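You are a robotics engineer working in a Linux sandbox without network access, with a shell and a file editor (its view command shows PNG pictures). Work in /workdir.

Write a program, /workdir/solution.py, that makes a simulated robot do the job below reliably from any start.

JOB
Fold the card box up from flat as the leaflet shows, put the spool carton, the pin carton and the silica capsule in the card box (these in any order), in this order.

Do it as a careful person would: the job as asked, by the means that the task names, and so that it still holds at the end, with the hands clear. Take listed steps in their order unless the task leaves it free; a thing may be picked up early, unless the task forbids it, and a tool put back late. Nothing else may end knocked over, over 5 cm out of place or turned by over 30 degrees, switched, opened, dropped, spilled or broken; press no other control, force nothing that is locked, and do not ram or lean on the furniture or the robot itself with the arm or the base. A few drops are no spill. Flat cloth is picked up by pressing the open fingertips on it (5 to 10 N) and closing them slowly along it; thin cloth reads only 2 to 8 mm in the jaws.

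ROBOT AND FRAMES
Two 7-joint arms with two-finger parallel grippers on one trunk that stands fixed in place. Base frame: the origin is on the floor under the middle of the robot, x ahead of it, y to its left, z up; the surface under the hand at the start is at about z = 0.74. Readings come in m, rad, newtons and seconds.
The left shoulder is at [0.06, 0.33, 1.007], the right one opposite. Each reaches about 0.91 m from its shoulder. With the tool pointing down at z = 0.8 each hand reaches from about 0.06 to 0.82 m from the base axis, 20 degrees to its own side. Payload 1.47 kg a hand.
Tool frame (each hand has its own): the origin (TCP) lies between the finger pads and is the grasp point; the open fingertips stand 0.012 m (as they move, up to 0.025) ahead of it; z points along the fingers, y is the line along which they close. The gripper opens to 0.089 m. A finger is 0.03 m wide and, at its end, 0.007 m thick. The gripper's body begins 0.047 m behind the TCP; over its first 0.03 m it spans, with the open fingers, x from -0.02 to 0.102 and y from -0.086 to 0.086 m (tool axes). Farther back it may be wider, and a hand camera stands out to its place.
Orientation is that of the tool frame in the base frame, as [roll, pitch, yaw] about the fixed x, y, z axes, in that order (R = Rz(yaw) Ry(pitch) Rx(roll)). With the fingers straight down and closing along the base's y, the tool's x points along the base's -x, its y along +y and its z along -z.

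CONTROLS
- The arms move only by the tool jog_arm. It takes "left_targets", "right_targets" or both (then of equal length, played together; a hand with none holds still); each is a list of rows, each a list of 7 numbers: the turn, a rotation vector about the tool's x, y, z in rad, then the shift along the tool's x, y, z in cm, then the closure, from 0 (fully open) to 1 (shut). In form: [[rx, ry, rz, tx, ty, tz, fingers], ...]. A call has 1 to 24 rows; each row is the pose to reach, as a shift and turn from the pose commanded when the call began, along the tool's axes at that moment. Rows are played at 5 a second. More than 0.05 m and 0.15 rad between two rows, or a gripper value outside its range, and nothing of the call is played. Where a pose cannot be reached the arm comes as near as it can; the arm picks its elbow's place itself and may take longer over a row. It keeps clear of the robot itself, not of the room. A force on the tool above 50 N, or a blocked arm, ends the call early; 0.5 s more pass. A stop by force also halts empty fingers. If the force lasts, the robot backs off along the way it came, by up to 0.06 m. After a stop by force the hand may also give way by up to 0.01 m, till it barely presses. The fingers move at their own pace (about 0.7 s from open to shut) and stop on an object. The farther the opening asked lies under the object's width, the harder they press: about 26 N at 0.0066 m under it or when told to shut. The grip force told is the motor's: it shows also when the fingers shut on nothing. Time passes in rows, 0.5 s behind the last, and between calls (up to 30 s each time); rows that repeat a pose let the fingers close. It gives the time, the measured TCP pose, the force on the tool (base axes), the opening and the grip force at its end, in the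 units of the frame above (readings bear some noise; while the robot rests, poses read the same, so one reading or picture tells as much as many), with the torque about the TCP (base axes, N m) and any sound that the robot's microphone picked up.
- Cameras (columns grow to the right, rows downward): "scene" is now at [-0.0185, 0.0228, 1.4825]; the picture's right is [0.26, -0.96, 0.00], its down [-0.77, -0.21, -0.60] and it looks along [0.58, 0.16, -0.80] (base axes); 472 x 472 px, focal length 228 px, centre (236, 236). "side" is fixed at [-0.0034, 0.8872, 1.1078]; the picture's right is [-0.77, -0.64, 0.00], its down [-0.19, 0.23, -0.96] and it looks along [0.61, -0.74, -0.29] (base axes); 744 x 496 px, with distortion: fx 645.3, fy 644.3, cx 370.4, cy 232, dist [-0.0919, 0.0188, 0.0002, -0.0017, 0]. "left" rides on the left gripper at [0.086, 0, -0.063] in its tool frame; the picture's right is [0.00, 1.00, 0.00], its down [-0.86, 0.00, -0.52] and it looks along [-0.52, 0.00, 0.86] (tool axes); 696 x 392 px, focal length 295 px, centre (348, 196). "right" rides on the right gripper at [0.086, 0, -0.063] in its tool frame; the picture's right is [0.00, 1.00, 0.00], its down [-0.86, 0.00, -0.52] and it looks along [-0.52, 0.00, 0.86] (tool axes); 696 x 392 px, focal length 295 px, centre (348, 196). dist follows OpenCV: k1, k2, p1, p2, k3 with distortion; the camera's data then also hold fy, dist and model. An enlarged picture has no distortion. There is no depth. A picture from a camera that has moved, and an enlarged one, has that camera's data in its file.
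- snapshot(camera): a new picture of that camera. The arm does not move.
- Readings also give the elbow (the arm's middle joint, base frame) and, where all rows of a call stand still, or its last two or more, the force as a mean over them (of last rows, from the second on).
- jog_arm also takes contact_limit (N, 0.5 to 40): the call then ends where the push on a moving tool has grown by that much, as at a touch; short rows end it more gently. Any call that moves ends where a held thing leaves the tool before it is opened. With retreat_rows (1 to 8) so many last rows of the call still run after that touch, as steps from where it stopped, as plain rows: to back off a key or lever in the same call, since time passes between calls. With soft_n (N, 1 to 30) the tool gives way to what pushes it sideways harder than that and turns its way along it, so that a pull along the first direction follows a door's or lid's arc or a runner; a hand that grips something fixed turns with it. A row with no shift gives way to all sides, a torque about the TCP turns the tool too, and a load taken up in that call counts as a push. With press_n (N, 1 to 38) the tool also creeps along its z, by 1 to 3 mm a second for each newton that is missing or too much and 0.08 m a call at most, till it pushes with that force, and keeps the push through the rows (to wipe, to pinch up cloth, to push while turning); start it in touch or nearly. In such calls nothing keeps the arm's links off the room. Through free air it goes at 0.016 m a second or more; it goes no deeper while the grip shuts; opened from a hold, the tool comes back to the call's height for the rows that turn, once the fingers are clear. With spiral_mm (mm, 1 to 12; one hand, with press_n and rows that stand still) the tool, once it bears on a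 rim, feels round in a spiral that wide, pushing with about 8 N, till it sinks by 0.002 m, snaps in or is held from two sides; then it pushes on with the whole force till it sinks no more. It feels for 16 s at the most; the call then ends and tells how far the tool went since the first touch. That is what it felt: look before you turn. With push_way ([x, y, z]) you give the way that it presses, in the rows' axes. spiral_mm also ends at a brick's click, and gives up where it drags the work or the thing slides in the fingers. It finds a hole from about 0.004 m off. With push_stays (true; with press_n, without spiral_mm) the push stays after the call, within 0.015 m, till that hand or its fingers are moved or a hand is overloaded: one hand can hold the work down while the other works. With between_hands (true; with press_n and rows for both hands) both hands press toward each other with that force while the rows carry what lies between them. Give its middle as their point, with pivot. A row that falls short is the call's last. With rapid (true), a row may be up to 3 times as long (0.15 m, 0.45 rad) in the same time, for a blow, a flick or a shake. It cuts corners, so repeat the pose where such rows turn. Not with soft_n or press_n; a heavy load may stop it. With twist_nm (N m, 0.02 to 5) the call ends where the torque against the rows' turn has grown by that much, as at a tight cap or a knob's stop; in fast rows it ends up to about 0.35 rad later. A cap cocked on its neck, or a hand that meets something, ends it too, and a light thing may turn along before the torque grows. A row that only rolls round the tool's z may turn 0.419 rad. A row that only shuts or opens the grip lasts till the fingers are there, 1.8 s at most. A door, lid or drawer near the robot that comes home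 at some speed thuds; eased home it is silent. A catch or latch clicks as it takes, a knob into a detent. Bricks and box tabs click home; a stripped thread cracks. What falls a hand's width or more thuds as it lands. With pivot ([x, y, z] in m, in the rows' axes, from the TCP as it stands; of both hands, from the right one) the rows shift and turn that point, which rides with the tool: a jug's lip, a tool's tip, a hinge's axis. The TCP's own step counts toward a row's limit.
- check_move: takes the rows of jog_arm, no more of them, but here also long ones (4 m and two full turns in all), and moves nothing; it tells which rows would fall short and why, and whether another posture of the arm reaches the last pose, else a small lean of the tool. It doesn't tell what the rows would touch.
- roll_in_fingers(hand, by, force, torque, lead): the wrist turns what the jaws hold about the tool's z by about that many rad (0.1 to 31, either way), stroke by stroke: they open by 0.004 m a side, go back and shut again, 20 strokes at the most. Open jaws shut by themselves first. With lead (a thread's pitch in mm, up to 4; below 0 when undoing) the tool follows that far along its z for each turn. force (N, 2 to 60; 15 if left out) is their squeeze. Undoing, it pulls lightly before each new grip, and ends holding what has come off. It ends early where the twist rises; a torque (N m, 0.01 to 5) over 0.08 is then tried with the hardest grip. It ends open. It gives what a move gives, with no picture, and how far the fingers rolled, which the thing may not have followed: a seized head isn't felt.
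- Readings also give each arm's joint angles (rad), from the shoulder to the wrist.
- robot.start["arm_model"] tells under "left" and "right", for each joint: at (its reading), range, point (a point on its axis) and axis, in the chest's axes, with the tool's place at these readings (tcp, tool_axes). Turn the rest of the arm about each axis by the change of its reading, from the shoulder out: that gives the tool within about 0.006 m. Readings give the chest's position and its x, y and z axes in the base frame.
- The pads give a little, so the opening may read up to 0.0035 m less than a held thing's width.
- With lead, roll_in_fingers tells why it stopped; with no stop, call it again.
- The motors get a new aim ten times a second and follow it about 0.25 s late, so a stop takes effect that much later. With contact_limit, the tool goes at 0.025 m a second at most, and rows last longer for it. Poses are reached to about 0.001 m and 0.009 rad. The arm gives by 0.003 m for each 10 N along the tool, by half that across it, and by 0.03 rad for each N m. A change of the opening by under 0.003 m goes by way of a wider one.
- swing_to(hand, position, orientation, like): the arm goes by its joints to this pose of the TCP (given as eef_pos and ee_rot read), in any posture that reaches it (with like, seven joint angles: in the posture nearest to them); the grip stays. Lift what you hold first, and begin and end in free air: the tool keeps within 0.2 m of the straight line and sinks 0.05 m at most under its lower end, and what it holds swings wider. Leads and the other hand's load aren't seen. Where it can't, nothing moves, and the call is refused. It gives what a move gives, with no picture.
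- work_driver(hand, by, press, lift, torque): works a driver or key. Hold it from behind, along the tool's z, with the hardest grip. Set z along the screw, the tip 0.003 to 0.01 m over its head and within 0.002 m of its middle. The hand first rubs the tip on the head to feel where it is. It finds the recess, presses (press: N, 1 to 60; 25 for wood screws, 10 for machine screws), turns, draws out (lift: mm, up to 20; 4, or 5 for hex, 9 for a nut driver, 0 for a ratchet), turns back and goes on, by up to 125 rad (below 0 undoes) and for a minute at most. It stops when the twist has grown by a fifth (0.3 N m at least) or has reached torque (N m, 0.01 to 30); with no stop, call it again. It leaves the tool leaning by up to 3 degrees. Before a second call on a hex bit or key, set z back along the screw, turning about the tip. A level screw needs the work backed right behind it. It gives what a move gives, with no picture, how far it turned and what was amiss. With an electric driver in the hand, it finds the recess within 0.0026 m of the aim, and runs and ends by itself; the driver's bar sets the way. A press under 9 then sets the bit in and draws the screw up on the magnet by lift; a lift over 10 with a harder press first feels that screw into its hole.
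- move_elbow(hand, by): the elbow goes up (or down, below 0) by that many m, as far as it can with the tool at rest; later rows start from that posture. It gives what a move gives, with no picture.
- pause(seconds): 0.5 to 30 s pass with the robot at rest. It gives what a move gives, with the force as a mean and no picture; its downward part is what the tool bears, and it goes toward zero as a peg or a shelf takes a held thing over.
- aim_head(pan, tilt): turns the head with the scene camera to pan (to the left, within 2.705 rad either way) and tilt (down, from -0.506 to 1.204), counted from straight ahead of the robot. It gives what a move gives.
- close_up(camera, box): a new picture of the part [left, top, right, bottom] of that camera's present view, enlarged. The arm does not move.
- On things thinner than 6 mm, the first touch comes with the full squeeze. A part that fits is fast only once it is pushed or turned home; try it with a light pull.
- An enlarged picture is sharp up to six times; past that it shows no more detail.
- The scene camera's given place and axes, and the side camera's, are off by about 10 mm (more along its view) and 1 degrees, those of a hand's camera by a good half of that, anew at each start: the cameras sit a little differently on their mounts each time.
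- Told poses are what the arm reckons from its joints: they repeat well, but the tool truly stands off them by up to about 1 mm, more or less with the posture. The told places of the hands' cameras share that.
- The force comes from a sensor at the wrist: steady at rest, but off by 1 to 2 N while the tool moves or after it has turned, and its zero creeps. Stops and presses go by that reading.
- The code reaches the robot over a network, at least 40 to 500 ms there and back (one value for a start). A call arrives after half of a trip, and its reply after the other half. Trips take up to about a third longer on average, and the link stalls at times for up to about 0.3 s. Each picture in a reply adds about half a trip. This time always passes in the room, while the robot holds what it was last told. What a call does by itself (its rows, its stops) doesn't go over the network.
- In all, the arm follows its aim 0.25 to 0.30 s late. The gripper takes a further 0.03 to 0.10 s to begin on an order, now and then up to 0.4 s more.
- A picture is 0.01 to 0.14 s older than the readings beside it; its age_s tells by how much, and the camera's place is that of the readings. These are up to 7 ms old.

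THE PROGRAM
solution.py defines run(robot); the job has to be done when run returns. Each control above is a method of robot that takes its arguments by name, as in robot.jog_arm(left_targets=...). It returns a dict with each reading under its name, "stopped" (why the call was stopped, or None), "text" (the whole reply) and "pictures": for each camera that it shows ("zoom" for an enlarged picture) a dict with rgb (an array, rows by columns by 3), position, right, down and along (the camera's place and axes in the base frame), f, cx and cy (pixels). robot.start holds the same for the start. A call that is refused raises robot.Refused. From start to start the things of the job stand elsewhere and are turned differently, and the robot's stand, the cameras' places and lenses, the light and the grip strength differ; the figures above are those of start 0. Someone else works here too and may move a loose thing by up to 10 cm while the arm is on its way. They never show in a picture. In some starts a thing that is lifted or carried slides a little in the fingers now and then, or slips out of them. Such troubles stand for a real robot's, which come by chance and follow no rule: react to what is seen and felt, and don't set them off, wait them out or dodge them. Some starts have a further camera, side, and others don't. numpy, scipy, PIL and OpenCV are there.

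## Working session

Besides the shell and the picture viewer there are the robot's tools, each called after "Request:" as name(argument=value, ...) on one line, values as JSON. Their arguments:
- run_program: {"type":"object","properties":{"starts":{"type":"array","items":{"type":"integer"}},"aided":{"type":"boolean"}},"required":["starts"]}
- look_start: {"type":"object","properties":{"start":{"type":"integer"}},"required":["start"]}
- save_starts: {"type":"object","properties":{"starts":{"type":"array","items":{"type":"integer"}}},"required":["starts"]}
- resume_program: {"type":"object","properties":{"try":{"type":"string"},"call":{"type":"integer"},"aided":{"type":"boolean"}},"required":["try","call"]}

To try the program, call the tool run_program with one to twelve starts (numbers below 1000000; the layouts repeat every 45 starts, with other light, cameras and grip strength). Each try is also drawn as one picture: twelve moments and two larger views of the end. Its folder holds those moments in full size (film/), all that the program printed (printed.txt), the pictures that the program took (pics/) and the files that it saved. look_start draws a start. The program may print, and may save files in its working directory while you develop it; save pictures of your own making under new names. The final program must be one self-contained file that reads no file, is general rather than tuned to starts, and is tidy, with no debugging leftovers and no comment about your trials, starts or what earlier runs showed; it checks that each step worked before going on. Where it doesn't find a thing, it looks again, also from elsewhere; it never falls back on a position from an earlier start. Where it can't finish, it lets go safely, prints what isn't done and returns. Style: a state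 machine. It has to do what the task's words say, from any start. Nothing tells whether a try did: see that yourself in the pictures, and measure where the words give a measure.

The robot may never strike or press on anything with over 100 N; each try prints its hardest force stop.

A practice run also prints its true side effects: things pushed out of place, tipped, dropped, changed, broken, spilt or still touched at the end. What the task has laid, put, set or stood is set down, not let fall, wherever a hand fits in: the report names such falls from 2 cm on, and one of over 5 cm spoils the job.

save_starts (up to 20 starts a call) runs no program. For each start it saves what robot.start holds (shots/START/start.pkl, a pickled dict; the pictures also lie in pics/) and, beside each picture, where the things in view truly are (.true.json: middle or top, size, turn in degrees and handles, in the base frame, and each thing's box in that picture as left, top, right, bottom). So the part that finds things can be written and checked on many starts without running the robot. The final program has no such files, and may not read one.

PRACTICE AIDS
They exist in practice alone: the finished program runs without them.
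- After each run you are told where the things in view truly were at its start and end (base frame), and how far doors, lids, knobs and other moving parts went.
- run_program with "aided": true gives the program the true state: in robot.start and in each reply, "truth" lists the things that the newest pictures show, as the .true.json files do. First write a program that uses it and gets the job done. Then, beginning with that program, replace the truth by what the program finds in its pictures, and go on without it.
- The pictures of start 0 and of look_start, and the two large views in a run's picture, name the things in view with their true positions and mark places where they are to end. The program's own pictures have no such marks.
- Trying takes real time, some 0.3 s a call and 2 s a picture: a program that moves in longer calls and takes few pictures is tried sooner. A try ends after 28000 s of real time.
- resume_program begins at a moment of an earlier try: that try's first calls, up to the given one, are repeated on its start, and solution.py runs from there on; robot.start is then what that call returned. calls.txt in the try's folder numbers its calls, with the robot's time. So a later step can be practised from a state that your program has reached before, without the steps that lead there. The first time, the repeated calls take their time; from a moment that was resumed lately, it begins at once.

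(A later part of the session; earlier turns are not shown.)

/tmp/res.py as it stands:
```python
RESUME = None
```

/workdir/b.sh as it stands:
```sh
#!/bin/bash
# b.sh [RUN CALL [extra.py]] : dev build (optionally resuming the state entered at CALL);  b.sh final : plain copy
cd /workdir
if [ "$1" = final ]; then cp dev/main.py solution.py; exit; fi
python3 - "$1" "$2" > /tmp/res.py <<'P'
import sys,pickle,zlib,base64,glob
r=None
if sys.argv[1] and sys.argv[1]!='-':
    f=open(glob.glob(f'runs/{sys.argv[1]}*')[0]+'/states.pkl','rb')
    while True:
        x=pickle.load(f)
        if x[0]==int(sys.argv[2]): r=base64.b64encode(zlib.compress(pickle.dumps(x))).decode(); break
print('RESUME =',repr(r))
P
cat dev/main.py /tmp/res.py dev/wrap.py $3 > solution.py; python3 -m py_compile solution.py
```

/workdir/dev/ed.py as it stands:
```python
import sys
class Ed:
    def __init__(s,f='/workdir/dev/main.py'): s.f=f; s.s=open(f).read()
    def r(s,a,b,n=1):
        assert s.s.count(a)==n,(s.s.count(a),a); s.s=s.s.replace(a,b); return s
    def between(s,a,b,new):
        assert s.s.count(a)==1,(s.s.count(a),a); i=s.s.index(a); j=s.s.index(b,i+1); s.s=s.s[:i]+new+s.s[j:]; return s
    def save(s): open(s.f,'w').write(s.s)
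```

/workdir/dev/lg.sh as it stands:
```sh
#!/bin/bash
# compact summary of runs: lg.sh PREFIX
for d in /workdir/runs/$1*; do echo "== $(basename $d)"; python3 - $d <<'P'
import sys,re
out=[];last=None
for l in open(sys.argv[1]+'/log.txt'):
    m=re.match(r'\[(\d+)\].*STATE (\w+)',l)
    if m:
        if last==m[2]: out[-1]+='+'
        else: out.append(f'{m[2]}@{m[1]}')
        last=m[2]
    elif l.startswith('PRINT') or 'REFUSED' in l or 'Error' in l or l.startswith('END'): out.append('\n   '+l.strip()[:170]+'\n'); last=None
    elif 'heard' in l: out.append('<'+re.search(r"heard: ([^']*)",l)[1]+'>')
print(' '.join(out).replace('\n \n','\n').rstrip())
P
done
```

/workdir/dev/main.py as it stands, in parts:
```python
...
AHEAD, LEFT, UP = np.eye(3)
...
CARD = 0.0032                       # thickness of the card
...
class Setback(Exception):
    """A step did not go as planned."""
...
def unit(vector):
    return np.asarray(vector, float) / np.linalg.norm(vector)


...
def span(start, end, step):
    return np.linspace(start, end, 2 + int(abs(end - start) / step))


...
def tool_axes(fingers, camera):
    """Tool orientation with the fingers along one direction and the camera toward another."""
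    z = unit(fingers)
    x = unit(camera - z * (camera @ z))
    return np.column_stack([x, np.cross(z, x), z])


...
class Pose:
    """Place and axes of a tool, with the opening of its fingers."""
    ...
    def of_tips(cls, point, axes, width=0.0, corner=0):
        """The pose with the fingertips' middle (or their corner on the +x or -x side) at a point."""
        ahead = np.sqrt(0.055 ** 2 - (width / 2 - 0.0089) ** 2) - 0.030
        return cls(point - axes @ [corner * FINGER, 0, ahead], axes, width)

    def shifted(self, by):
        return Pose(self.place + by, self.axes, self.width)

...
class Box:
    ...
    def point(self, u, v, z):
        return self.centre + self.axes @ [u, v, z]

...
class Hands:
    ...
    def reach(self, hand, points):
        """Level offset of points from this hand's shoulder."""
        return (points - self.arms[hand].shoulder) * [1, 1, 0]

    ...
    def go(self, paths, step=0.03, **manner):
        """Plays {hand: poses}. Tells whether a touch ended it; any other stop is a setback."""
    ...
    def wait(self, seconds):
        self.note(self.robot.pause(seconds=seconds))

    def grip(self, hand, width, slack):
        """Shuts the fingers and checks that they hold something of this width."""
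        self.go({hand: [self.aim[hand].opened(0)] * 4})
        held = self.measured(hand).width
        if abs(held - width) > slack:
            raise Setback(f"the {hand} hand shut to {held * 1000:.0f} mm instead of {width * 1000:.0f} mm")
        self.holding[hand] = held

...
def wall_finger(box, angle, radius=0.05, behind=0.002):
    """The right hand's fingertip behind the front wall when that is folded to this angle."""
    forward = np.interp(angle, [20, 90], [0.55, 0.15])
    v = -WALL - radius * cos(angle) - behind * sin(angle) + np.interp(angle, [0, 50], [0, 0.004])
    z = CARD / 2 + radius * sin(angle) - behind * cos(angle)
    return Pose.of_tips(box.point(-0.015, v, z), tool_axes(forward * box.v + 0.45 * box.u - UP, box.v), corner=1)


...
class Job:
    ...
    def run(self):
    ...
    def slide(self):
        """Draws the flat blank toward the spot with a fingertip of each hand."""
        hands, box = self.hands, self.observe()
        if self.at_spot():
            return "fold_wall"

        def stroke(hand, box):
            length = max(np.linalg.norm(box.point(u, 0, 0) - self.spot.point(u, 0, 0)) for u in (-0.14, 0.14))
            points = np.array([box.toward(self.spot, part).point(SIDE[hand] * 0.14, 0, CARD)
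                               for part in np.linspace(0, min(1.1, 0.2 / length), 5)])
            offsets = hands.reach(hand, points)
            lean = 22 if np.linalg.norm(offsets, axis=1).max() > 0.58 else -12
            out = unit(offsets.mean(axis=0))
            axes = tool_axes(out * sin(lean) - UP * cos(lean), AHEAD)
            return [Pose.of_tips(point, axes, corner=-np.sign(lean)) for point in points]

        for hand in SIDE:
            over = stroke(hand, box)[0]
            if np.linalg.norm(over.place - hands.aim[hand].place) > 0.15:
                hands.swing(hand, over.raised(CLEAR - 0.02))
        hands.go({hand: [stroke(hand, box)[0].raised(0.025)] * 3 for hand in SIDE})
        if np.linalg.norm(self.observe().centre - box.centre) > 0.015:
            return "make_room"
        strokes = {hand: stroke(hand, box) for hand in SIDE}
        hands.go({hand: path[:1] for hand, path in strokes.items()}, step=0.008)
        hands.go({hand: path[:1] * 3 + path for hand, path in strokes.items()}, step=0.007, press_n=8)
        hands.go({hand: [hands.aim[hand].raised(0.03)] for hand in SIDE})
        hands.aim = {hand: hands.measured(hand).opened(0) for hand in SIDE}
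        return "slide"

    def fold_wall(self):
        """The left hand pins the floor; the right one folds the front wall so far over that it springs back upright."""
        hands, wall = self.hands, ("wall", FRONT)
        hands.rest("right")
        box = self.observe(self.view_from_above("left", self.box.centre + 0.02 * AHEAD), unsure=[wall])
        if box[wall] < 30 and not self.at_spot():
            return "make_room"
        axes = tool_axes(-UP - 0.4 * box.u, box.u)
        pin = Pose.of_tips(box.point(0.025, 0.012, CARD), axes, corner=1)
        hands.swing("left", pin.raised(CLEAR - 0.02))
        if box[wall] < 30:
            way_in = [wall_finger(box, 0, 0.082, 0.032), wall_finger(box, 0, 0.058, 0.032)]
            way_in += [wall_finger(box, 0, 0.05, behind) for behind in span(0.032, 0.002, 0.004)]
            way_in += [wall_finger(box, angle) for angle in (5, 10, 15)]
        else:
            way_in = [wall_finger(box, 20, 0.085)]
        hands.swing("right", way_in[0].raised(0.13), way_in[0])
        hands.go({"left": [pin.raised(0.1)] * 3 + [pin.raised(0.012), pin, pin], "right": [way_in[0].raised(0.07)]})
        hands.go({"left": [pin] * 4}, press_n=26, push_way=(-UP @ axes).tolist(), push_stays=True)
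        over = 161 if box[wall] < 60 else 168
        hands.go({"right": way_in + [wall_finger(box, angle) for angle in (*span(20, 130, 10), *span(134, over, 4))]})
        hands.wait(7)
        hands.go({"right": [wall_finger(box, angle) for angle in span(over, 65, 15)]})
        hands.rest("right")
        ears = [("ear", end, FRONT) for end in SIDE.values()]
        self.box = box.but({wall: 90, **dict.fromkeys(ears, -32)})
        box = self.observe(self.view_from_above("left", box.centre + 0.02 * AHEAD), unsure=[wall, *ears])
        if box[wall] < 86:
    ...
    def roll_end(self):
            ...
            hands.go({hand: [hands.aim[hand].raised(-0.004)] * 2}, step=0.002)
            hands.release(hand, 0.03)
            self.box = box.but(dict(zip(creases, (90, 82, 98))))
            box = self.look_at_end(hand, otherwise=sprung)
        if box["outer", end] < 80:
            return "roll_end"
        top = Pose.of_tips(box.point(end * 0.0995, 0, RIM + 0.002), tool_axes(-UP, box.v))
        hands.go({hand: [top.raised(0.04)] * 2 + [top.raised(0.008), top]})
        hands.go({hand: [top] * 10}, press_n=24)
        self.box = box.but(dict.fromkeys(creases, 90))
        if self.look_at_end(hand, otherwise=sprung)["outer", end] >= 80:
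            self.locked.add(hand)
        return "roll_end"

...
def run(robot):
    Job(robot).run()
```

View /workdir/runs/026_start36/film.png

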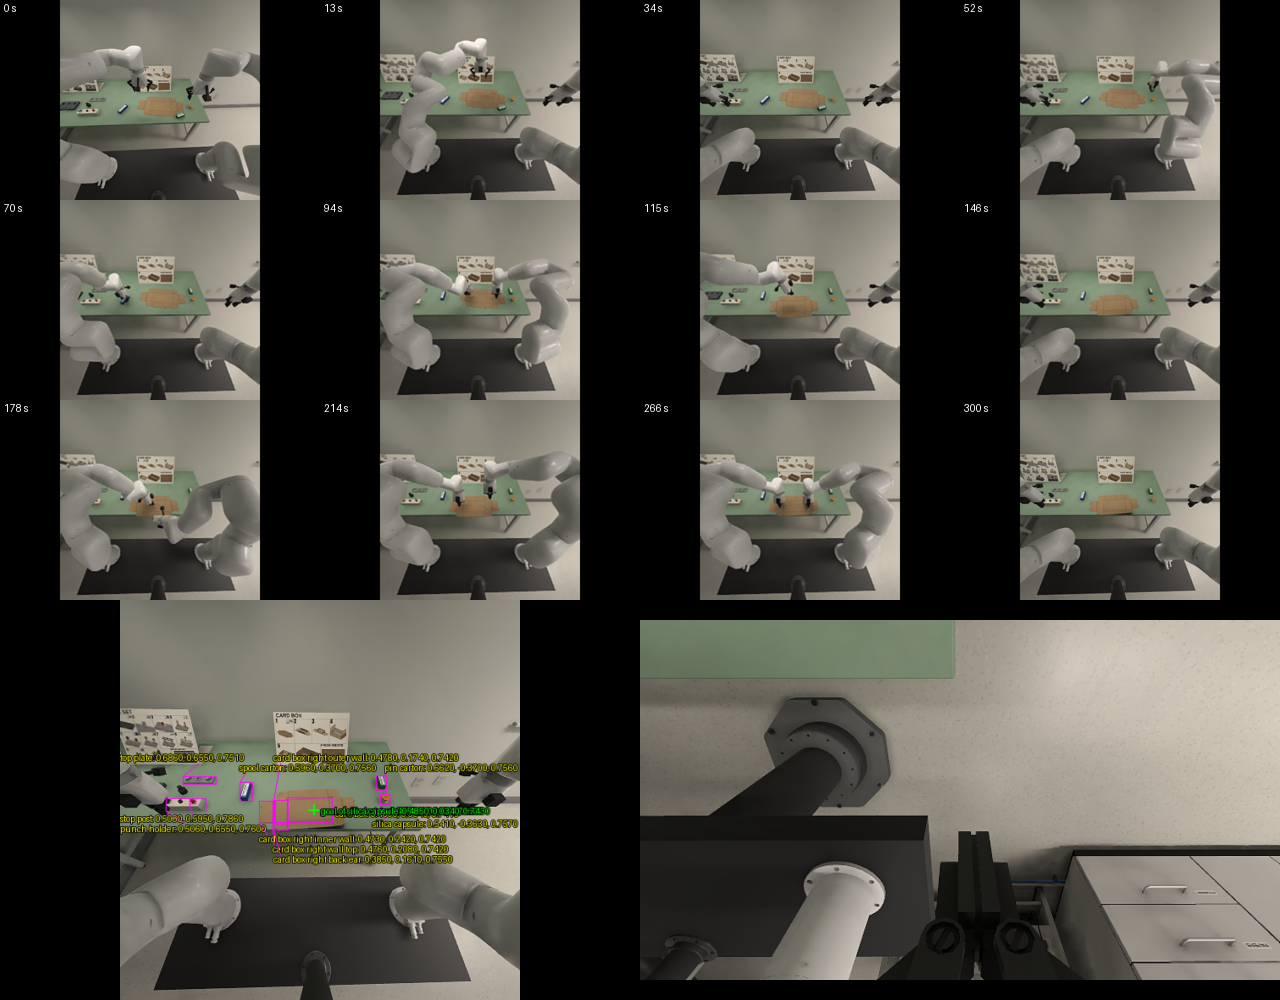

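```bash
cd /workdir && python3 - <<'E'
import sys; sys.path.insert(0,'/workdir/dev')
from ed import Ed
e=Ed()
e.r("    forward = np.interp(angle, [20, 90], [0.55, 0.15])\n","    forward = np.interp(angle, [20, 90], [0.55, 0.15]) - 7 * (radius - 0.05)\n")
e.r("wall_finger(box, 0, 0.082, 0.032), wall_finger(box, 0, 0.058, 0.032)]","wall_finger(box, 0, radius, 0.03) for radius in (0.078, 0.058)]").r("span(0.032, 0.002, 0.004)","span(0.03, 0.002, 0.004)")
e.r('''    def grip(self, hand, width, slack):''','''    def press(self, hand, force):
        """Bears down with this force and stays so. The aim also moves inward, as the loaded arm gives outward."""
        give = 0.0003 * (UP + 0.75 * unit(self.reach(hand, self.aim[hand].place)))
        for _ in range(4):
            missing = force - self.reply[hand + "_wrist_force"][2]
            if missing < 2:
                return
            self.go({hand: [self.aim[hand].shifted(-give * missing)] * 2}, step=0.002)
        raise Setback(f"the {hand} hand found nothing firm to press on")

    def grip(self, hand, width, slack):''')
e.r('''        hands.go({"left": [pin] * 4}, press_n=26, push_way=(-UP @ axes).tolist(), push_stays=True)
''','''        hands.press("left", 22)
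''')
e.r('''        axes = tool_axes(-UP - 0.4 * box.u, box.u)
        pin = Pose.of_tips(box.point(0.025, 0.012, CARD), axes, corner=1)
''','''        pin = Pose.of_tips(box.point(0.025, 0.012, CARD), tool_axes(-UP - 0.4 * box.u, box.u), corner=1)
''')
e.r('''        hands.go({hand: [top] * 10}, press_n=24)
''','''        hands.press(hand, 26)
        hands.wait(2)
''')
e.save()
E
cat > dev/x3.py <<'E'

def EXPERIMENT(j):
    j.fold_ear=lambda:'done'
    j.run()
E
./b.sh - 0 dev/x3.py; grep press_n runs/026_start[02]/moves.txt -h | sed "s/ w0[^|]*//g" | cut -c1-170; grep -A1 "STATE slide" runs/026*/log.txt -h | grep obs | cut -c1-60
```

```text
68 105.5 jog_arm ['press_n'] l [0.497  0.2541 0.7697] F[0.9 2.6 7.2]| r [ 0.6097 -0.0106  0.7693] F[ 5.5  1.9 16.9]
69 108.6 jog_arm ['press_n'] l [0.4758 0.2227 0.7699] F[1.6 1.7 6.3]| r [ 0.5311 -0.0582  0.7694] F[ 5.6  3.2 16.8]
75 118.9 jog_arm ['press_n'] l [0.4574 0.1909 0.7697] F[1.5 3.5 7.8]| r [ 0.4522 -0.0851  0.7687] F[1.9 0.  6. ]
81 125.8 jog_arm ['press_n'] l [0.4592 0.1935 0.7699] F[-1.5  0.7  8.4]| r [ 0.4605 -0.0825  0.7688] F[ 3.4 -0.8  6. ]
93 145.3 jog_arm ['press_n', 'push_way', 'push_stays'] l [0.487  0.075  0.7715] F[-0.2 -0.3  0.7]
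112 173.8 jog_arm ['press_n'] l [0.4605 0.1938 0.7696] F[1.5 0.  6.9]| r [ 0.4605 -0.0821  0.7689] F[ 3.6 -1.4  6.6]
124 192.9 jog_arm ['press_n', 'push_way', 'push_stays'] l [0.4834 0.0751 0.7708] F[-9.   4.1 27.1]
159 260.7 jog_arm ['press_n', 'push_way', 'push_stays'] l [0.4811 0.07   0.7709] F[-8.3  3.5 27.4]
301 541.1 jog_arm ['press_n'] r [ 0.4656 -0.0459  0.8288] F[-8.1 -4.2 24.3]
331 597.3 jog_arm ['press_n'] l [0.4646 0.1486 0.8222] F[-9.5 -0.1 23.6]
43 70.8 jog_arm ['press_n'] l [0.563  0.1212 0.7699] F[ 4.3  3.4 12.5]| r [ 0.559  -0.1606  0.7698] F[ 4.5  3.2 15.3]
44 73.1 jog_arm ['press_n'] l [0.5123 0.0945 0.7698] F[ 5.4  3.3 13.8]| r [ 0.5142 -0.1918  0.7696] F[ 4.4  3.3 15.5]
50 81.2 jog_arm ['press_n'] l [0.5095 0.0979 0.769 ] F[4.4 0.3 6.1]| r [ 0.5085 -0.1773  0.7687] F[-3.1  0.4  9.5]
62 101.0 jog_arm ['press_n', 'push_way', 'push_stays'] l [ 0.5376 -0.0194  0.7702] F[-5.9  3.8 26.7]
97 176.6 jog_arm ['press_n', 'push_way', 'push_stays'] l [ 0.5317 -0.0213  0.7702] F[-6.5  4.7 25.1]
239 467.0 jog_arm ['press_n'] r [ 0.5261 -0.1392  0.827 ] F[-9.4 -2.4 23.5]
269 527.8 jog_arm ['press_n'] l [0.512  0.0567 0.8285] F[-9.4  4.8 24. ]
  [62] obs [0.5] 0.3s (0.617,0.178,31.9) err(-0.6,-2.0,-0.3)
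  [71] obs [0.2] 0.3s (0.519,0.090,12.5) err(-1.4,-2.5,-0.3)
  [77] obs [0.0] 0.3s (0.475,0.056,2.7) err(-2.2,-2.7,-0.2) 
  [83] obs [0.0] 0.3s (0.472,0.055,1.4) err(-2.3,-2.8,-0.3) 
  [106] obs [0.0] 0.2s (0.475,0.054,1.4) err(-1.8,-2.7,-0.4)
  [114] obs [0.0] 0.3s (0.471,0.055,0.5) err(-1.9,-2.6,-0.2)
  [37] obs [0.0] 0.2s (0.636,0.041,-6.2) err(-0.0,1.0,0.8) 
  [46] obs [0.0] 0.3s (0.524,-0.039,-2.5) err(-1.7,-0.5,0.4)
  [52] obs [0.0] 0.3s (0.521,-0.039,-1.3) err(-1.4,-0.1,0.5)
  [62] obs [0.0] 0.2s (0.469,0.007,-3.8) err(0.0,0.5,0.2) 
  [70] obs [0.0] 0.3s (0.382,0.040,-2.1) err(-0.6,0.8,-0.2) 
  [76] obs [0.1] 0.2s (0.373,0.041,-1.1) err(-0.2,0.4,-0.2) 
  [62] obs [0.0] 0.2s (0.579,-0.052,-5.5) err(-0.0,-0.4,0.5)
  [71] obs [0.1] 0.3s (0.474,0.036,0.9) err(-0.8,-0.1,0.1) 
  [95] obs [0.2] 0.2s (0.487,0.034,2.5) err(-0.0,0.4,0.5) Wf
  [103] obs [0.1] 0.3s (0.473,0.036,1.3) err(-1.0,-0.0,0.0) 
  [126] obs [0.1] 0.3s (0.476,0.034,1.3) err(-1.1,-0.1,-0.1)
  [134] obs [0.1] 0.3s (0.471,0.035,0.8) err(-1.1,-0.3,-0.0)
  [158] obs [0.3] 0.3s (0.486,0.034,3.2) err(-0.8,0.1,0.0) W
  [166] obs [0.0] 0.2s (0.473,0.036,1.6) err(-1.4,-0.1,0.1) 
```

Request:
run_program(starts=[22,36,38], aided=true)

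```text
start 22: the program ran to its end; ended at 0 s after 0 calls; force stops 0; side effects: none; picture: runs/027_start22/film.png
truly, at the start (base frame, m): card box middle [0.469, 0.007, 0.741], turned -94.0 degrees; spool carton middle [0.396, 0.38, 0.756], turned 110.0 degrees; card box inside top [0.473, 0.007, 0.743], turned -94.0 degrees; pin carton middle [0.333, -0.285, 0.756], turned -33.0 degrees; silica capsule middle [0.664, -0.213, 0.757], turned 74.0 degrees; card box left front ear middle [0.38, 0.148, 0.741], turned to 0.0 degrees (shut 90.0, open 0.0); card box right inner wall middle [0.456, -0.201, 0.741], turned to 0.0 degrees (shut 90.0, open 0.0); card box right wall top middle [0.458, -0.167, 0.741], turned to 0.0 degrees (shut 90.0, open 0.0); card box right outer wall middle [0.46, -0.132, 0.741], turned to 0.0 degrees (shut 90.0, open 0.0); card box front wall middle [0.371, 0.013, 0.741], turned to 0.0 degrees (shut 90.0, open 0.0); card box right front ear middle [0.364, -0.121, 0.741], turned to 0.0 degrees (shut 90.0, open 0.0); card box left outer wall middle [0.477, 0.147, 0.741], turned to 0.0 degrees (shut 90.0, open 0.0); card box left wall top middle [0.479, 0.182, 0.741], turned to 0.0 degrees (shut 90.0, open 0.0); card box left inner wall middle [0.482, 0.216, 0.741], turned to 0.0 degrees (shut 90.0, open 0.0); card box right back ear middle [0.557, -0.133, 0.741], turned to 0.0 degrees (shut 90.0, open 0.0); card box left back ear middle [0.574, 0.136, 0.741], turned to 0.0 degrees (shut 90.0, open 0.0)
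truly, at the end (base frame, m): card box middle [0.469, 0.007, 0.741], turned -94.0 degrees; spool carton middle [0.396, 0.38, 0.756], turned 110.0 degrees; card box inside top [0.473, 0.007, 0.743], turned -94.0 degrees; pin carton middle [0.333, -0.285, 0.756], turned -33.0 degrees; silica capsule middle [0.664, -0.213, 0.757], turned 74.0 degrees; card box left front ear middle [0.38, 0.148, 0.741], turned to 0.0 degrees (shut 90.0, open 0.0); card box right inner wall middle [0.456, -0.201, 0.741], turned to 0.0 degrees (shut 90.0, open 0.0); card box right wall top middle [0.458, -0.167, 0.741], turned to 0.0 degrees (shut 90.0, open 0.0); card box right outer wall middle [0.46, -0.132, 0.741], turned to 0.0 degrees (shut 90.0, open 0.0); card box front wall middle [0.371, 0.013, 0.741], turned to 0.0 degrees (shut 90.0, open 0.0); card box right front ear middle [0.364, -0.121, 0.741], turned to 0.0 degrees (shut 90.0, open 0.0); card box left outer wall middle [0.477, 0.147, 0.741], turned to 0.0 degrees (shut 90.0, open 0.0); card box left wall top middle [0.479, 0.182, 0.741], turned to 0.0 degrees (shut 90.0, open 0.0); card box left inner wall middle [0.482, 0.216, 0.741], turned to 0.0 degrees (shut 90.0, open 0.0); card box right back ear middle [0.557, -0.133, 0.741], turned to 0.0 degrees (shut 90.0, open 0.0); card box left back ear middle [0.574, 0.136, 0.741], turned to 0.0 degrees (shut 90.0, open 0.0)
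truly, parts that move: card box left front ear turns from 90 (shut) to 0 (open) degrees: 0 at the start, 0 to 0 on the way, 0 at the end; card box right inner wall turns from 90 (shut) to 0 (open) degrees: 0 at the start, 0 to 0 on the way, 0 at the end; card box right wall top turns from 90 (shut) to 0 (open) degrees: 0 at the start, 0 to 0 on the way, 0 at the end; card box right outer wall turns from 90 (shut) to 0 (open) degrees: 0 at the start, 0 to 0 on the way, 0 at the end; card box front wall turns from 90 (shut) to 0 (open) degrees: 0 at the start, 0 to 0 on the way, 0 at the end; card box right front ear turns from 90 (shut) to 0 (open) degrees: 0 at the start, 0 to 0 on the way, 0 at the end; card box left outer wall turns from 90 (shut) to 0 (open) degrees: 0 at the start, 0 to 0 on the way, 0 at the end; card box left wall top turns from 90 (shut) to 0 (open) degrees: 0 at the start, 0 to 0 on the way, 0 at the end
CRASH

start 36: the program ran to its end; ended at 0 s after 0 calls; force stops 0; side effects: none; picture: runs/027_start36/film.png
truly, at the start (base frame, m): card box middle [0.579, -0.052, 0.741], turned 84.0 degrees; spool carton middle [0.538, 0.336, 0.756], turned -121.0 degrees; card box inside top [0.575, -0.052, 0.743], turned 84.0 degrees; pin carton middle [0.438, -0.233, 0.756], turned -161.0 degrees; silica capsule middle [0.541, -0.363, 0.757], turned 146.0 degrees; card box right back ear middle [0.496, 0.091, 0.741], turned to 0.0 degrees (shut 90.0, open 0.0); card box right outer wall middle [0.593, 0.087, 0.741], turned to 0.0 degrees (shut 90.0, open 0.0); card box right wall top middle [0.596, 0.122, 0.741], turned to 0.0 degrees (shut 90.0, open 0.0); card box right inner wall middle [0.599, 0.156, 0.741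], turned to 0.0 degrees (shut 90.0, open 0.0); card box back wall middle [0.481, -0.043, 0.741], turned to 0.0 degrees (shut 90.0, open 0.0); card box left back ear middle [0.47, -0.177, 0.741], turned to 0.0 degrees (shut 90.0, open 0.0); card box right front ear middle [0.688, 0.073, 0.741], turned to 0.0 degrees (shut 90.0, open 0.0); card box left inner wall middle [0.559, -0.26, 0.741], turned to 0.0 degrees (shut 90.0, open 0.0); card box left wall top middle [0.562, -0.226, 0.741], turned to 0.0 degrees (shut 90.0, open 0.0); card box left outer wall middle [0.566, -0.192, 0.741], turned to 0.0 degrees (shut 90.0, open 0.0); card box front wall middle [0.677, -0.062, 0.741], turned to 0.0 degrees (shut 90.0, open 0.0)
truly, at the end (base frame, m): card box middle [0.579, -0.052, 0.741], turned 84.0 degrees; spool carton middle [0.538, 0.336, 0.756], turned -121.0 degrees; card box inside top [0.575, -0.052, 0.743], turned 84.0 degrees; pin carton middle [0.438, -0.233, 0.756], turned -161.0 degrees; silica capsule middle [0.541, -0.363, 0.757], turned 146.0 degrees; card box right back ear middle [0.496, 0.091, 0.741], turned to 0.0 degrees (shut 90.0, open 0.0); card box right outer wall middle [0.593, 0.087, 0.741], turned to 0.0 degrees (shut 90.0, open 0.0); card box right wall top middle [0.596, 0.122, 0.741], turned to 0.0 degrees (shut 90.0, open 0.0); card box right inner wall middle [0.599, 0.156, 0.741], turned to 0.0 degrees (shut 90.0, open 0.0); card box back wall middle [0.481, -0.043, 0.741], turned to 0.0 degrees (shut 90.0, open 0.0); card box left back ear middle [0.47, -0.177, 0.741], turned to 0.0 degrees (shut 90.0, open 0.0); card box right front ear middle [0.688, 0.073, 0.741], turned to 0.0 degrees (shut 90.0, open 0.0); card box left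 inner wall middle [0.559, -0.26, 0.741], turned to 0.0 degrees (shut 90.0, open 0.0); card box left wall top middle [0.562, -0.226, 0.741], turned to 0.0 degrees (shut 90.0, open 0.0); card box left outer wall middle [0.566, -0.192, 0.741], turned to 0.0 degrees (shut 90.0, open 0.0); card box front wall middle [0.677, -0.062, 0.741], turned to 0.0 degrees (shut 90.0, open 0.0)
truly, parts that move: card box right back ear turns from 90 (shut) to 0 (open) degrees: 0 at the start, 0 to 0 on the way, 0 at the end; card box right outer wall turns from 90 (shut) to 0 (open) degrees: 0 at the start, 0 to 0 on the way, 0 at the end; card box right wall top turns from 90 (shut) to 0 (open) degrees: 0 at the start, 0 to 0 on the way, 0 at the end; card box right inner wall turns from 90 (shut) to 0 (open) degrees: 0 at the start, 0 to 0 on the way, 0 at the end; card box back wall turns from 90 (shut) to 0 (open) degrees: 0 at the start, 0 to 0 on the way, 0 at the end; card box left back ear turns from 90 (shut) to 0 (open) degrees: 0 at the start, 0 to 0 on the way, 0 at the end; card box right front ear turns from 90 (shut) to 0 (open) degrees: 0 at the start, 0 to 0 on the way, 0 at the end; card box left inner wall turns from 90 (shut) to 0 (open) degrees: 0 at the start, 0 to 0 on the way, 0 at the end
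CRASH

start 38: the program ran to its end; ended at 0 s after 0 calls; force stops 0; side effects: none; picture: runs/027_start38/film.png
truly, at the start (base frame, m): card box middle [0.392, 0.086, 0.741], turned -95.0 degrees; spool carton middle [0.479, 0.474, 0.756], turned -176.0 degrees; card box inside top [0.396, 0.086, 0.743], turned -95.0 degrees; pin carton middle [0.597, -0.265, 0.756], turned 78.0 degrees; silica capsule middle [0.473, -0.35, 0.757], turned 10.0 degrees; card box right back ear middle [0.476, -0.057, 0.741], turned to 0.0 degrees (shut 90.0, open 0.0); card box right inner wall middle [0.372, -0.122, 0.741], turned to 0.0 degrees (shut 90.0, open 0.0); card box left back ear middle [0.501, 0.211, 0.741], turned to 0.0 degrees (shut 90.0, open 0.0); card box right wall top middle [0.376, -0.088, 0.741], turned to 0.0 degrees (shut 90.0, open 0.0); card box left wall top middle [0.409, 0.26, 0.741], turned to 0.0 degrees (shut 90.0, open 0.0); card box left outer wall middle [0.405, 0.225, 0.741], turned to 0.0 degrees (shut 90.0, open 0.0); card box left inner wall middle [0.412, 0.294, 0.741], turned to 0.0 degrees (shut 90.0, open 0.0); card box right outer wall middle [0.379, -0.053, 0.741], turned to 0.0 degrees (shut 90.0, open 0.0); card box back wall middle [0.49, 0.077, 0.741], turned to 0.0 degrees (shut 90.0, open 0.0); card box left front ear middle [0.308, 0.229, 0.741], turned to 0.0 degrees (shut 90.0, open 0.0); card box right front ear middle [0.283, -0.039, 0.741], turned to 0.0 degrees (shut 90.0, open 0.0)
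truly, at the end (base frame, m): card box middle [0.392, 0.086, 0.741], turned -95.0 degrees; spool carton middle [0.479, 0.474, 0.756], turned -176.0 degrees; card box inside top [0.396, 0.086, 0.743], turned -95.0 degrees; pin carton middle [0.597, -0.265, 0.756], turned 78.0 degrees; silica capsule middle [0.473, -0.35, 0.757], turned 10.0 degrees; card box right back ear middle [0.476, -0.057, 0.741], turned to 0.0 degrees (shut 90.0, open 0.0); card box right inner wall middle [0.372, -0.122, 0.741], turned to 0.0 degrees (shut 90.0, open 0.0); card box left back ear middle [0.501, 0.211, 0.741], turned to 0.0 degrees (shut 90.0, open 0.0); card box right wall top middle [0.376, -0.088, 0.741], turned to 0.0 degrees (shut 90.0, open 0.0); card box left wall top middle [0.409, 0.26, 0.741], turned to 0.0 degrees (shut 90.0, open 0.0); card box left outer wall middle [0.405, 0.225, 0.741], turned to 0.0 degrees (shut 90.0, open 0.0); card box left inner wall middle [0.412, 0.294, 0.741], turned to 0.0 degrees (shut 90.0, open 0.0); card box right outer wall middle [0.379, -0.053, 0.741], turned to 0.0 degrees (shut 90.0, open 0.0); card box back wall middle [0.49, 0.077, 0.741], turned to 0.0 degrees (shut 90.0, open 0.0); card box left front ear middle [0.308, 0.229, 0.741], turned to 0.0 degrees (shut 90.0, open 0.0); card box right front ear middle [0.283, -0.039, 0.741], turned to 0.0 degrees (shut 90.0, open 0.0)
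truly, parts that move: card box right back ear turns from 90 (shut) to 0 (open) degrees: 0 at the start, 0 to 0 on the way, 0 at the end; card box right inner wall turns from 90 (shut) to 0 (open) degrees: 0 at the start, 0 to 0 on the way, 0 at the end; card box left back ear turns from 90 (shut) to 0 (open) degrees: 0 at the start, 0 to 0 on the way, 0 at the end; card box right wall top turns from 90 (shut) to 0 (open) degrees: 0 at the start, 0 to 0 on the way, 0 at the end; card box left wall top turns from 90 (shut) to 0 (open) degrees: 0 at the start, 0 to 0 on the way, 0 at the end; card box left outer wall turns from 90 (shut) to 0 (open) degrees: 0 at the start, 0 to 0 on the way, 0 at the end; card box left inner wall turns from 90 (shut) to 0 (open) degrees: 0 at the start, 0 to 0 on the way, 0 at the end; card box right outer wall turns from 90 (shut) to 0 (open) degrees: 0 at the start, 0 to 0 on the way, 0 at the end
CRASH
```

```bash
cd /workdir && dev/lg.sh 027; grep -h "  table" runs/027*/log.txt | cut -c1-60; grep -B5 pause runs/027_start36/moves.txt | sed "s/ w0[^|]*//g" | cut -c1-170
```

```text
== 027_start22
survey@0 
   AttributeError: Can't get local object 'EXPERIMENT.<locals>.<lambda>'
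   END 0 0.0 real 0
== 027_start36
survey@0 
   AttributeError: Can't get local object 'EXPERIMENT.<locals>.<lambda>'
   END 0 0.0 real 0
== 027_start38
survey@0 
   AttributeError: Can't get local object 'EXPERIMENT.<locals>.<lambda>'
   END 0 0.0 real 0
```

```bash
cd /workdir && sed -i 's/step=0.007, press_n=8)/step=0.007, press_n=7)/' dev/main.py && ./b.sh && python3 -m pyflakes dev/main.py 2>&1 | head; rm -rf runs/027*/pics
```

```text
python3.13: No module named pyflakes
```

Request:
run_program(starts=[22,36,38,7], aided=true)

```text
start 22: the program ran to its end; ended at 343 s after 206 calls; force stops 0; side effects: none; picture: runs/028_start22/film.png
truly, at the start (base frame, m): card box middle [0.469, 0.007, 0.741], turned -94.0 degrees; spool carton middle [0.396, 0.38, 0.756], turned 110.0 degrees; card box inside top [0.473, 0.007, 0.743], turned -94.0 degrees; pin carton middle [0.333, -0.285, 0.756], turned -33.0 degrees; silica capsule middle [0.664, -0.213, 0.757], turned 74.0 degrees; card box left front ear middle [0.38, 0.148, 0.741], turned to 0.0 degrees (shut 90.0, open 0.0); card box right inner wall middle [0.456, -0.201, 0.741], turned to 0.0 degrees (shut 90.0, open 0.0); card box right wall top middle [0.458, -0.167, 0.741], turned to 0.0 degrees (shut 90.0, open 0.0); card box right outer wall middle [0.46, -0.132, 0.741], turned to 0.0 degrees (shut 90.0, open 0.0); card box front wall middle [0.371, 0.013, 0.741], turned to 0.0 degrees (shut 90.0, open 0.0); card box right front ear middle [0.364, -0.121, 0.741], turned to 0.0 degrees (shut 90.0, open 0.0); card box left outer wall middle [0.477, 0.147, 0.741], turned to 0.0 degrees (shut 90.0, open 0.0); card box left wall top middle [0.479, 0.182, 0.741], turned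 to 0.0 degrees (shut 90.0, open 0.0); card box left inner wall middle [0.482, 0.216, 0.741], turned to 0.0 degrees (shut 90.0, open 0.0); card box right back ear middle [0.557, -0.133, 0.741], turned to 0.0 degrees (shut 90.0, open 0.0); card box left back ear middle [0.574, 0.136, 0.741], turned to 0.0 degrees (shut 90.0, open 0.0)
truly, at the end (base frame, m): card box middle [0.37, 0.041, 0.741], turned 90.0 degrees; spool carton middle [0.496, 0.38, 0.756], turned 90.0 degrees; card box inside top [0.366, 0.041, 0.743], turned 90.0 degrees; pin carton middle [0.48, -0.325, 0.756], turned -90.0 degrees; silica capsule middle [0.664, -0.213, 0.757], turned 74.0 degrees; stop post middle [0.406, 0.645, 0.786], turned -90.0 degrees; round punch middle [0.406, 0.705, 0.767], turned -90.0 degrees; punch holder middle [0.406, 0.705, 0.76], turned -90.0 degrees; card box right inner wall middle [0.37, 0.25, 0.742], turned to -0.0 degrees (shut 90.0, open 0.0); card box right wall top middle [0.37, 0.216, 0.742], turned to 0.2 degrees (shut 90.0, open 0.0); top plate middle [0.586, 0.705, 0.751], turned -90.0 degrees; card box right outer wall middle [0.37, 0.181, 0.742], turned to 0.0 degrees (shut 90.0, open 0.0); card box right back ear middle [0.273, 0.176, 0.742], turned to 0.1 degrees (shut 90.0, open 0.0); card box left inner wall middle [0.37, -0.168, 0.742], turned to -0.0 degrees (shut 90.0, open 0.0); card box right front ear middle [0.456, 0.169, 0.771], turned to -37.7 degrees (shut 90.0, open 0.0)
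truly, parts that move: card box left front ear turns from 90 (shut) to 0 (open) degrees: 0 at the start, -68.4 to 0 on the way, -37.7 at the end; card box right inner wall turns from 90 (shut) to 0 (open) degrees: 0 at the start, 0 to 0 on the way, -0 at the end; card box right wall top turns from 90 (shut) to 0 (open) degrees: 0 at the start, 0 to 0.2 on the way, 0.2 at the end; card box right outer wall turns from 90 (shut) to 0 (open) degrees: 0 at the start, 0 to 0.1 on the way, 0 at the end; card box front wall turns from 90 (shut) to 0 (open) degrees: 0 at the start, 0 to 158 on the way, 87.7 at the end; card box right front ear turns from 90 (shut) to 0 (open) degrees: 0 at the start, -68.4 to 0 on the way, -37.7 at the end; card box left outer wall turns from 90 (shut) to 0 (open) degrees: 0 at the start, 0 to 0.1 on the way, 0.1 at the end; card box left wall top turns from 90 (shut) to 0 (open) degrees: 0 at the start, 0 to 0.2 on the way, 0.2 at the end
fold_wall: the left hand found nothing firm to press on
fold_wall: the left hand found nothing firm to press on
fold_wall: the left hand found nothing firm to press on
fold_wall: the left hand found nothing firm to press on
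fold_wall: the left hand found nothing firm to press on
Gave up at 'fold_wall' (last trouble: the left hand found nothing firm to press on). Not done: folding the box, putting the spool carton in, putting the pin carton in, putting the silica capsule in.

start 36: the program ran to its end; ended at 312 s after 190 calls; force stops 0; side effects: none; picture: runs/028_start36/film.png
truly, at the start (base frame, m): card box middle [0.579, -0.052, 0.741], turned 84.0 degrees; spool carton middle [0.538, 0.336, 0.756], turned -121.0 degrees; card box inside top [0.575, -0.052, 0.743], turned 84.0 degrees; pin carton middle [0.438, -0.233, 0.756], turned -161.0 degrees; silica capsule middle [0.541, -0.363, 0.757], turned 146.0 degrees; card box right back ear middle [0.496, 0.091, 0.741], turned to 0.0 degrees (shut 90.0, open 0.0); card box right outer wall middle [0.593, 0.087, 0.741], turned to 0.0 degrees (shut 90.0, open 0.0); card box right wall top middle [0.596, 0.122, 0.741], turned to 0.0 degrees (shut 90.0, open 0.0); card box right inner wall middle [0.599, 0.156, 0.741], turned to 0.0 degrees (shut 90.0, open 0.0); card box back wall middle [0.481, -0.043, 0.741], turned to 0.0 degrees (shut 90.0, open 0.0); card box left back ear middle [0.47, -0.177, 0.741], turned to 0.0 degrees (shut 90.0, open 0.0); card box right front ear middle [0.688, 0.073, 0.741], turned to 0.0 degrees (shut 90.0, open 0.0); card box left inner wall middle [0.559, -0.26, 0.741], turned to 0.0 degrees (shut 90.0, open 0.0); card box left wall top middle [0.562, -0.226, 0.741], turned to 0.0 degrees (shut 90.0, open 0.0); card box left outer wall middle [0.566, -0.192, 0.741], turned to 0.0 degrees (shut 90.0, open 0.0); card box front wall middle [0.677, -0.062, 0.741],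 turned to 0.0 degrees (shut 90.0, open 0.0)
truly, at the end (base frame, m): card box middle [0.465, 0.041, 0.741], turned 90.0 degrees; spool carton middle [0.597, 0.37, 0.756], turned -90.0 degrees; card box inside top [0.461, 0.041, 0.743], turned 90.0 degrees; pin carton middle [0.667, -0.365, 0.756], turned -90.0 degrees; silica capsule middle [0.541, -0.363, 0.757], turned 146.0 degrees; stop post middle [0.506, 0.595, 0.786], turned -90.0 degrees; punch holder middle [0.506, 0.655, 0.76], turned -90.0 degrees; card box right inner wall middle [0.464, 0.25, 0.742], turned to -0.0 degrees (shut 90.0, open 0.0); card box right wall top middle [0.465, 0.216, 0.742], turned to 0.9 degrees (shut 90.0, open 0.0); card box right back ear middle [0.368, 0.175, 0.742], turned to 0.1 degrees (shut 90.0, open 0.0); card box right outer wall middle [0.465, 0.181, 0.742], turned to 0.0 degrees (shut 90.0, open 0.0); card box left inner wall middle [0.466, -0.168, 0.742], turned to -0.0 degrees (shut 90.0, open 0.0); top plate middle [0.686, 0.655, 0.751], turned -90.0 degrees
truly, parts that move: card box right back ear turns from 90 (shut) to 0 (open) degrees: 0 at the start, 0 to 0.1 on the way, 0.1 at the end; card box right outer wall turns from 90 (shut) to 0 (open) degrees: 0 at the start, -0.1 to 0.1 on the way, 0 at the end; card box right wall top turns from 90 (shut) to 0 (open) degrees: 0 at the start, 0 to 1.2 on the way, 0.9 at the end; card box right inner wall turns from 90 (shut) to 0 (open) degrees: 0 at the start, 0 to 0 on the way, -0 at the end; card box back wall turns from 90 (shut) to 0 (open) degrees: 0 at the start, 0 to 0.1 on the way, 0.1 at the end; card box left back ear turns from 90 (shut) to 0 (open) degrees: 0 at the start, 0 to 0.1 on the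 way, 0.1 at the end; card box right front ear turns from 90 (shut) to 0 (open) degrees: 0 at the start, 0 to 0 on the way, 0 at the end; card box left inner wall turns from 90 (shut) to 0 (open) degrees: 0 at the start, 0 to 0 on the way, -0 at the end
fold_wall: the left hand found nothing firm to press on
fold_wall: the left hand found nothing firm to press on
fold_wall: the left hand found nothing firm to press on
fold_wall: the left hand found nothing firm to press on
fold_wall: the left hand found nothing firm to press on
Gave up at 'fold_wall' (last trouble: the left hand found nothing firm to press on). Not done: folding the box, putting the spool carton in, putting the pin carton in, putting the silica capsule in.

start 38: the program ran to its end; ended at 328 s after 184 calls; force stops 0; side effects: none; picture: runs/028_start38/film.png
truly, at the start (base frame, m): card box middle [0.392, 0.086, 0.741], turned -95.0 degrees; spool carton middle [0.479, 0.474, 0.756], turned -176.0 degrees; card box inside top [0.396, 0.086, 0.743], turned -95.0 degrees; pin carton middle [0.597, -0.265, 0.756], turned 78.0 degrees; silica capsule middle [0.473, -0.35, 0.757], turned 10.0 degrees; card box right back ear middle [0.476, -0.057, 0.741], turned to 0.0 degrees (shut 90.0, open 0.0); card box right inner wall middle [0.372, -0.122, 0.741], turned to 0.0 degrees (shut 90.0, open 0.0); card box left back ear middle [0.501, 0.211, 0.741], turned to 0.0 degrees (shut 90.0, open 0.0); card box right wall top middle [0.376, -0.088, 0.741], turned to 0.0 degrees (shut 90.0, open 0.0); card box left wall top middle [0.409, 0.26, 0.741], turned to 0.0 degrees (shut 90.0, open 0.0); card box left outer wall middle [0.405, 0.225, 0.741], turned to 0.0 degrees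 (shut 90.0, open 0.0); card box left inner wall middle [0.412, 0.294, 0.741], turned to 0.0 degrees (shut 90.0, open 0.0); card box right outer wall middle [0.379, -0.053, 0.741], turned to 0.0 degrees (shut 90.0, open 0.0); card box back wall middle [0.49, 0.077, 0.741], turned to 0.0 degrees (shut 90.0, open 0.0); card box left front ear middle [0.308, 0.229, 0.741], turned to 0.0 degrees (shut 90.0, open 0.0); card box right front ear middle [0.283, -0.039, 0.741], turned to 0.0 degrees (shut 90.0, open 0.0)
truly, at the end (base frame, m): card box middle [0.372, 0.042, 0.741], turned 90.0 degrees; spool carton middle [0.479, 0.474, 0.756], turned -176.0 degrees; card box inside top [0.368, 0.042, 0.743], turned 90.0 degrees; pin carton middle [0.597, -0.265, 0.756], turned 78.0 degrees; silica capsule middle [0.473, -0.35, 0.757], turned 10.0 degrees; stop post middle [0.406, 0.695, 0.786], turned -90.0 degrees; round punch middle [0.406, 0.755, 0.767], turned -90.0 degrees; punch holder middle [0.406, 0.755, 0.76], turned -90.0 degrees; card box right inner wall middle [0.371, 0.251, 0.742], turned to 0.0 degrees (shut 90.0, open 0.0); card box right wall top middle [0.371, 0.217, 0.742], turned to 0.1 degrees (shut 90.0, open 0.0); card box right outer wall middle [0.371, 0.182, 0.742], turned to 0.1 degrees (shut 90.0, open 0.0); top plate middle [0.586, 0.755, 0.751], turned -90.0 degrees; card box right back ear middle [0.275, 0.177, 0.742], turned to 0.1 degrees (shut 90.0, open 0.0); card box right front ear middle [0.458, 0.171, 0.771], turned to -38.1 degrees (shut 90.0, open 0.0); card box left inner wall middle [0.372, -0.167, 0.742], turned to -0.0 degrees (shut 90.0, open 0.0)
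truly, parts that move: card box right back ear turns from 90 (shut) to 0 (open) degrees: 0 at the start, 0 to 0.1 on the way, 0.1 at the end; card box right inner wall turns from 90 (shut) to 0 (open) degrees: 0 at the start, 0 to 0 on the way, 0 at the end; card box left back ear turns from 90 (shut) to 0 (open) degrees: 0 at the start, 0 to 0.4 on the way, 0.3 at the end; card box right wall top turns from 90 (shut) to 0 (open) degrees: 0 at the start, 0 to 0.1 on the way, 0.1 at the end; card box left wall top turns from 90 (shut) to 0 (open) degrees: 0 at the start, 0 to 0.1 on the way, 0.1 at the end; card box left outer wall turns from 90 (shut) to 0 (open) degrees: 0 at the start, 0 to 0 on the way, 0 at the end; card box left inner wall turns from 90 (shut) to 0 (open) degrees: 0 at the start, 0 to 0 on the way, -0 at the end; card box right outer wall turns from 90 (shut) to 0 (open) degrees: 0 at the start, 0 to 0.1 on the way, 0.1 at the end
fold_wall: the left hand found nothing firm to press on
fold_wall: the left hand found nothing firm to press on
fold_wall: the left hand found nothing firm to press on
fold_wall: the left hand found nothing firm to press on
fold_wall: the left hand found nothing firm to press on
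Gave up at 'fold_wall' (last trouble: the left hand found nothing firm to press on). Not done: folding the box, putting the spool carton in, putting the pin carton in, putting the silica capsule in.

start 7: the program ran to its end; ended at 277 s after 132 calls; force stops 0; side effects: none; picture: runs/028_start7/film.png
truly, at the start (base frame, m): card box middle [0.546, 0.221, 0.741], turned 54.0 degrees; spool carton middle [0.503, 0.499, 0.756], turned -104.0 degrees; card box inside top [0.543, 0.223, 0.743], turned 54.0 degrees; pin carton middle [0.606, -0.137, 0.756], turned 155.0 degrees; silica capsule middle [0.721, -0.084, 0.757], turned 108.0 degrees; card box left inner wall middle [0.424, 0.051, 0.741], turned to 0.0 degrees (shut 90.0, open 0.0); card box right back ear middle [0.546, 0.387, 0.741], turned to 0.0 degrees (shut 90.0, open 0.0); card box left wall top middle [0.444, 0.079, 0.741], turned to 0.0 degrees (shut 90.0, open 0.0); card box left front ear middle [0.546, 0.055, 0.741], turned to 0.0 degrees (shut 90.0, open 0.0); card box back wall middle [0.466, 0.278, 0.741], turned to 0.0 degrees (shut 90.0, open 0.0); card box left outer wall middle [0.464, 0.107, 0.741], turned to 0.0 degrees (shut 90.0, open 0.0); card box right outer wall middle [0.628, 0.335, 0.741], turned to 0.0 degrees (shut 90.0, open 0.0); card box right wall top middle [0.648, 0.363, 0.741], turned to 0.0 degrees (shut 90.0, open 0.0); card box right inner wall middle [0.668, 0.391, 0.741], turned to 0.0 degrees (shut 90.0, open 0.0); card box left back ear middle [0.389, 0.168, 0.741], turned to 0.0 degrees (shut 90.0, open 0.0); card box right front ear middle [0.703, 0.274, 0.741], turned to 0.0 degrees (shut 90.0, open 0.0)
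truly, at the end (base frame, m): card box middle [0.498, 0.084, 0.742], turned 75.0 degrees; spool carton middle [0.503, 0.499, 0.756], turned -104.0 degrees; card box inside top [0.494, 0.085, 0.743], turned 75.0 degrees; pin carton middle [0.661, -0.224, 0.756], turned 105.0 degrees; silica capsule middle [0.721, -0.084, 0.757], turned 108.0 degrees; stop post middle [0.506, 0.745, 0.786], turned -90.0 degrees; card box right back ear middle [0.44, 0.239, 0.742], turned to 0.1 degrees (shut 90.0, open 0.0); round punch middle [0.506, 0.805, 0.767], turned -90.0 degrees; punch holder middle [0.506, 0.805, 0.76], turned -90.0 degrees; card box right inner wall middle [0.553, 0.286, 0.742], turned to -0.0 degrees (shut 90.0, open 0.0); card box right wall top middle [0.544, 0.252, 0.742], turned to 0.1 degrees (shut 90.0, open 0.0); card box right outer wall middle [0.535, 0.219, 0.742], turned to -0.0 degrees (shut 90.0, open 0.0)
truly, parts that move: card box left inner wall turns from 90 (shut) to 0 (open) degrees: 0 at the start, 0 to 0 on the way, 0 at the end; card box right back ear turns from 90 (shut) to 0 (open) degrees: 0 at the start, 0 to 0.1 on the way, 0.1 at the end; card box left wall top turns from 90 (shut) to 0 (open) degrees: 0 at the start, 0 to 1.1 on the way, 0.9 at the end; card box left front ear turns from 90 (shut) to 0 (open) degrees: 0 at the start, 0 to 0 on the way, 0 at the end; card box back wall turns from 90 (shut) to 0 (open) degrees: 0 at the start, 0 to 0.1 on the way, 0.1 at the end; card box left outer wall turns from 90 (shut) to 0 (open) degrees: 0 at the start, -0.1 to 0 on the way, -0.1 at the end; card box right outer wall turns from 90 (shut) to 0 (open) degrees: 0 at the start, 0 to 0 on the way, -0 at the end; card box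 right wall top turns from 90 (shut) to 0 (open) degrees: 0 at the start, 0 to 0.1 on the way, 0.1 at the end
slide: the box does not look as it should
slide: the box does not look as it should
slide: the box does not look as it should
slide: the box does not look as it should
slide: the box does not look as it should
slide: the box does not look as it should
slide: the box does not look as it should
slide: the box does not look as it should
slide: the box does not look as it should
Gave up at 'slide' (last trouble: the box does not look as it should). Not done: folding the box, putting the spool carton in, putting the pin carton in, putting the silica capsule in.
```

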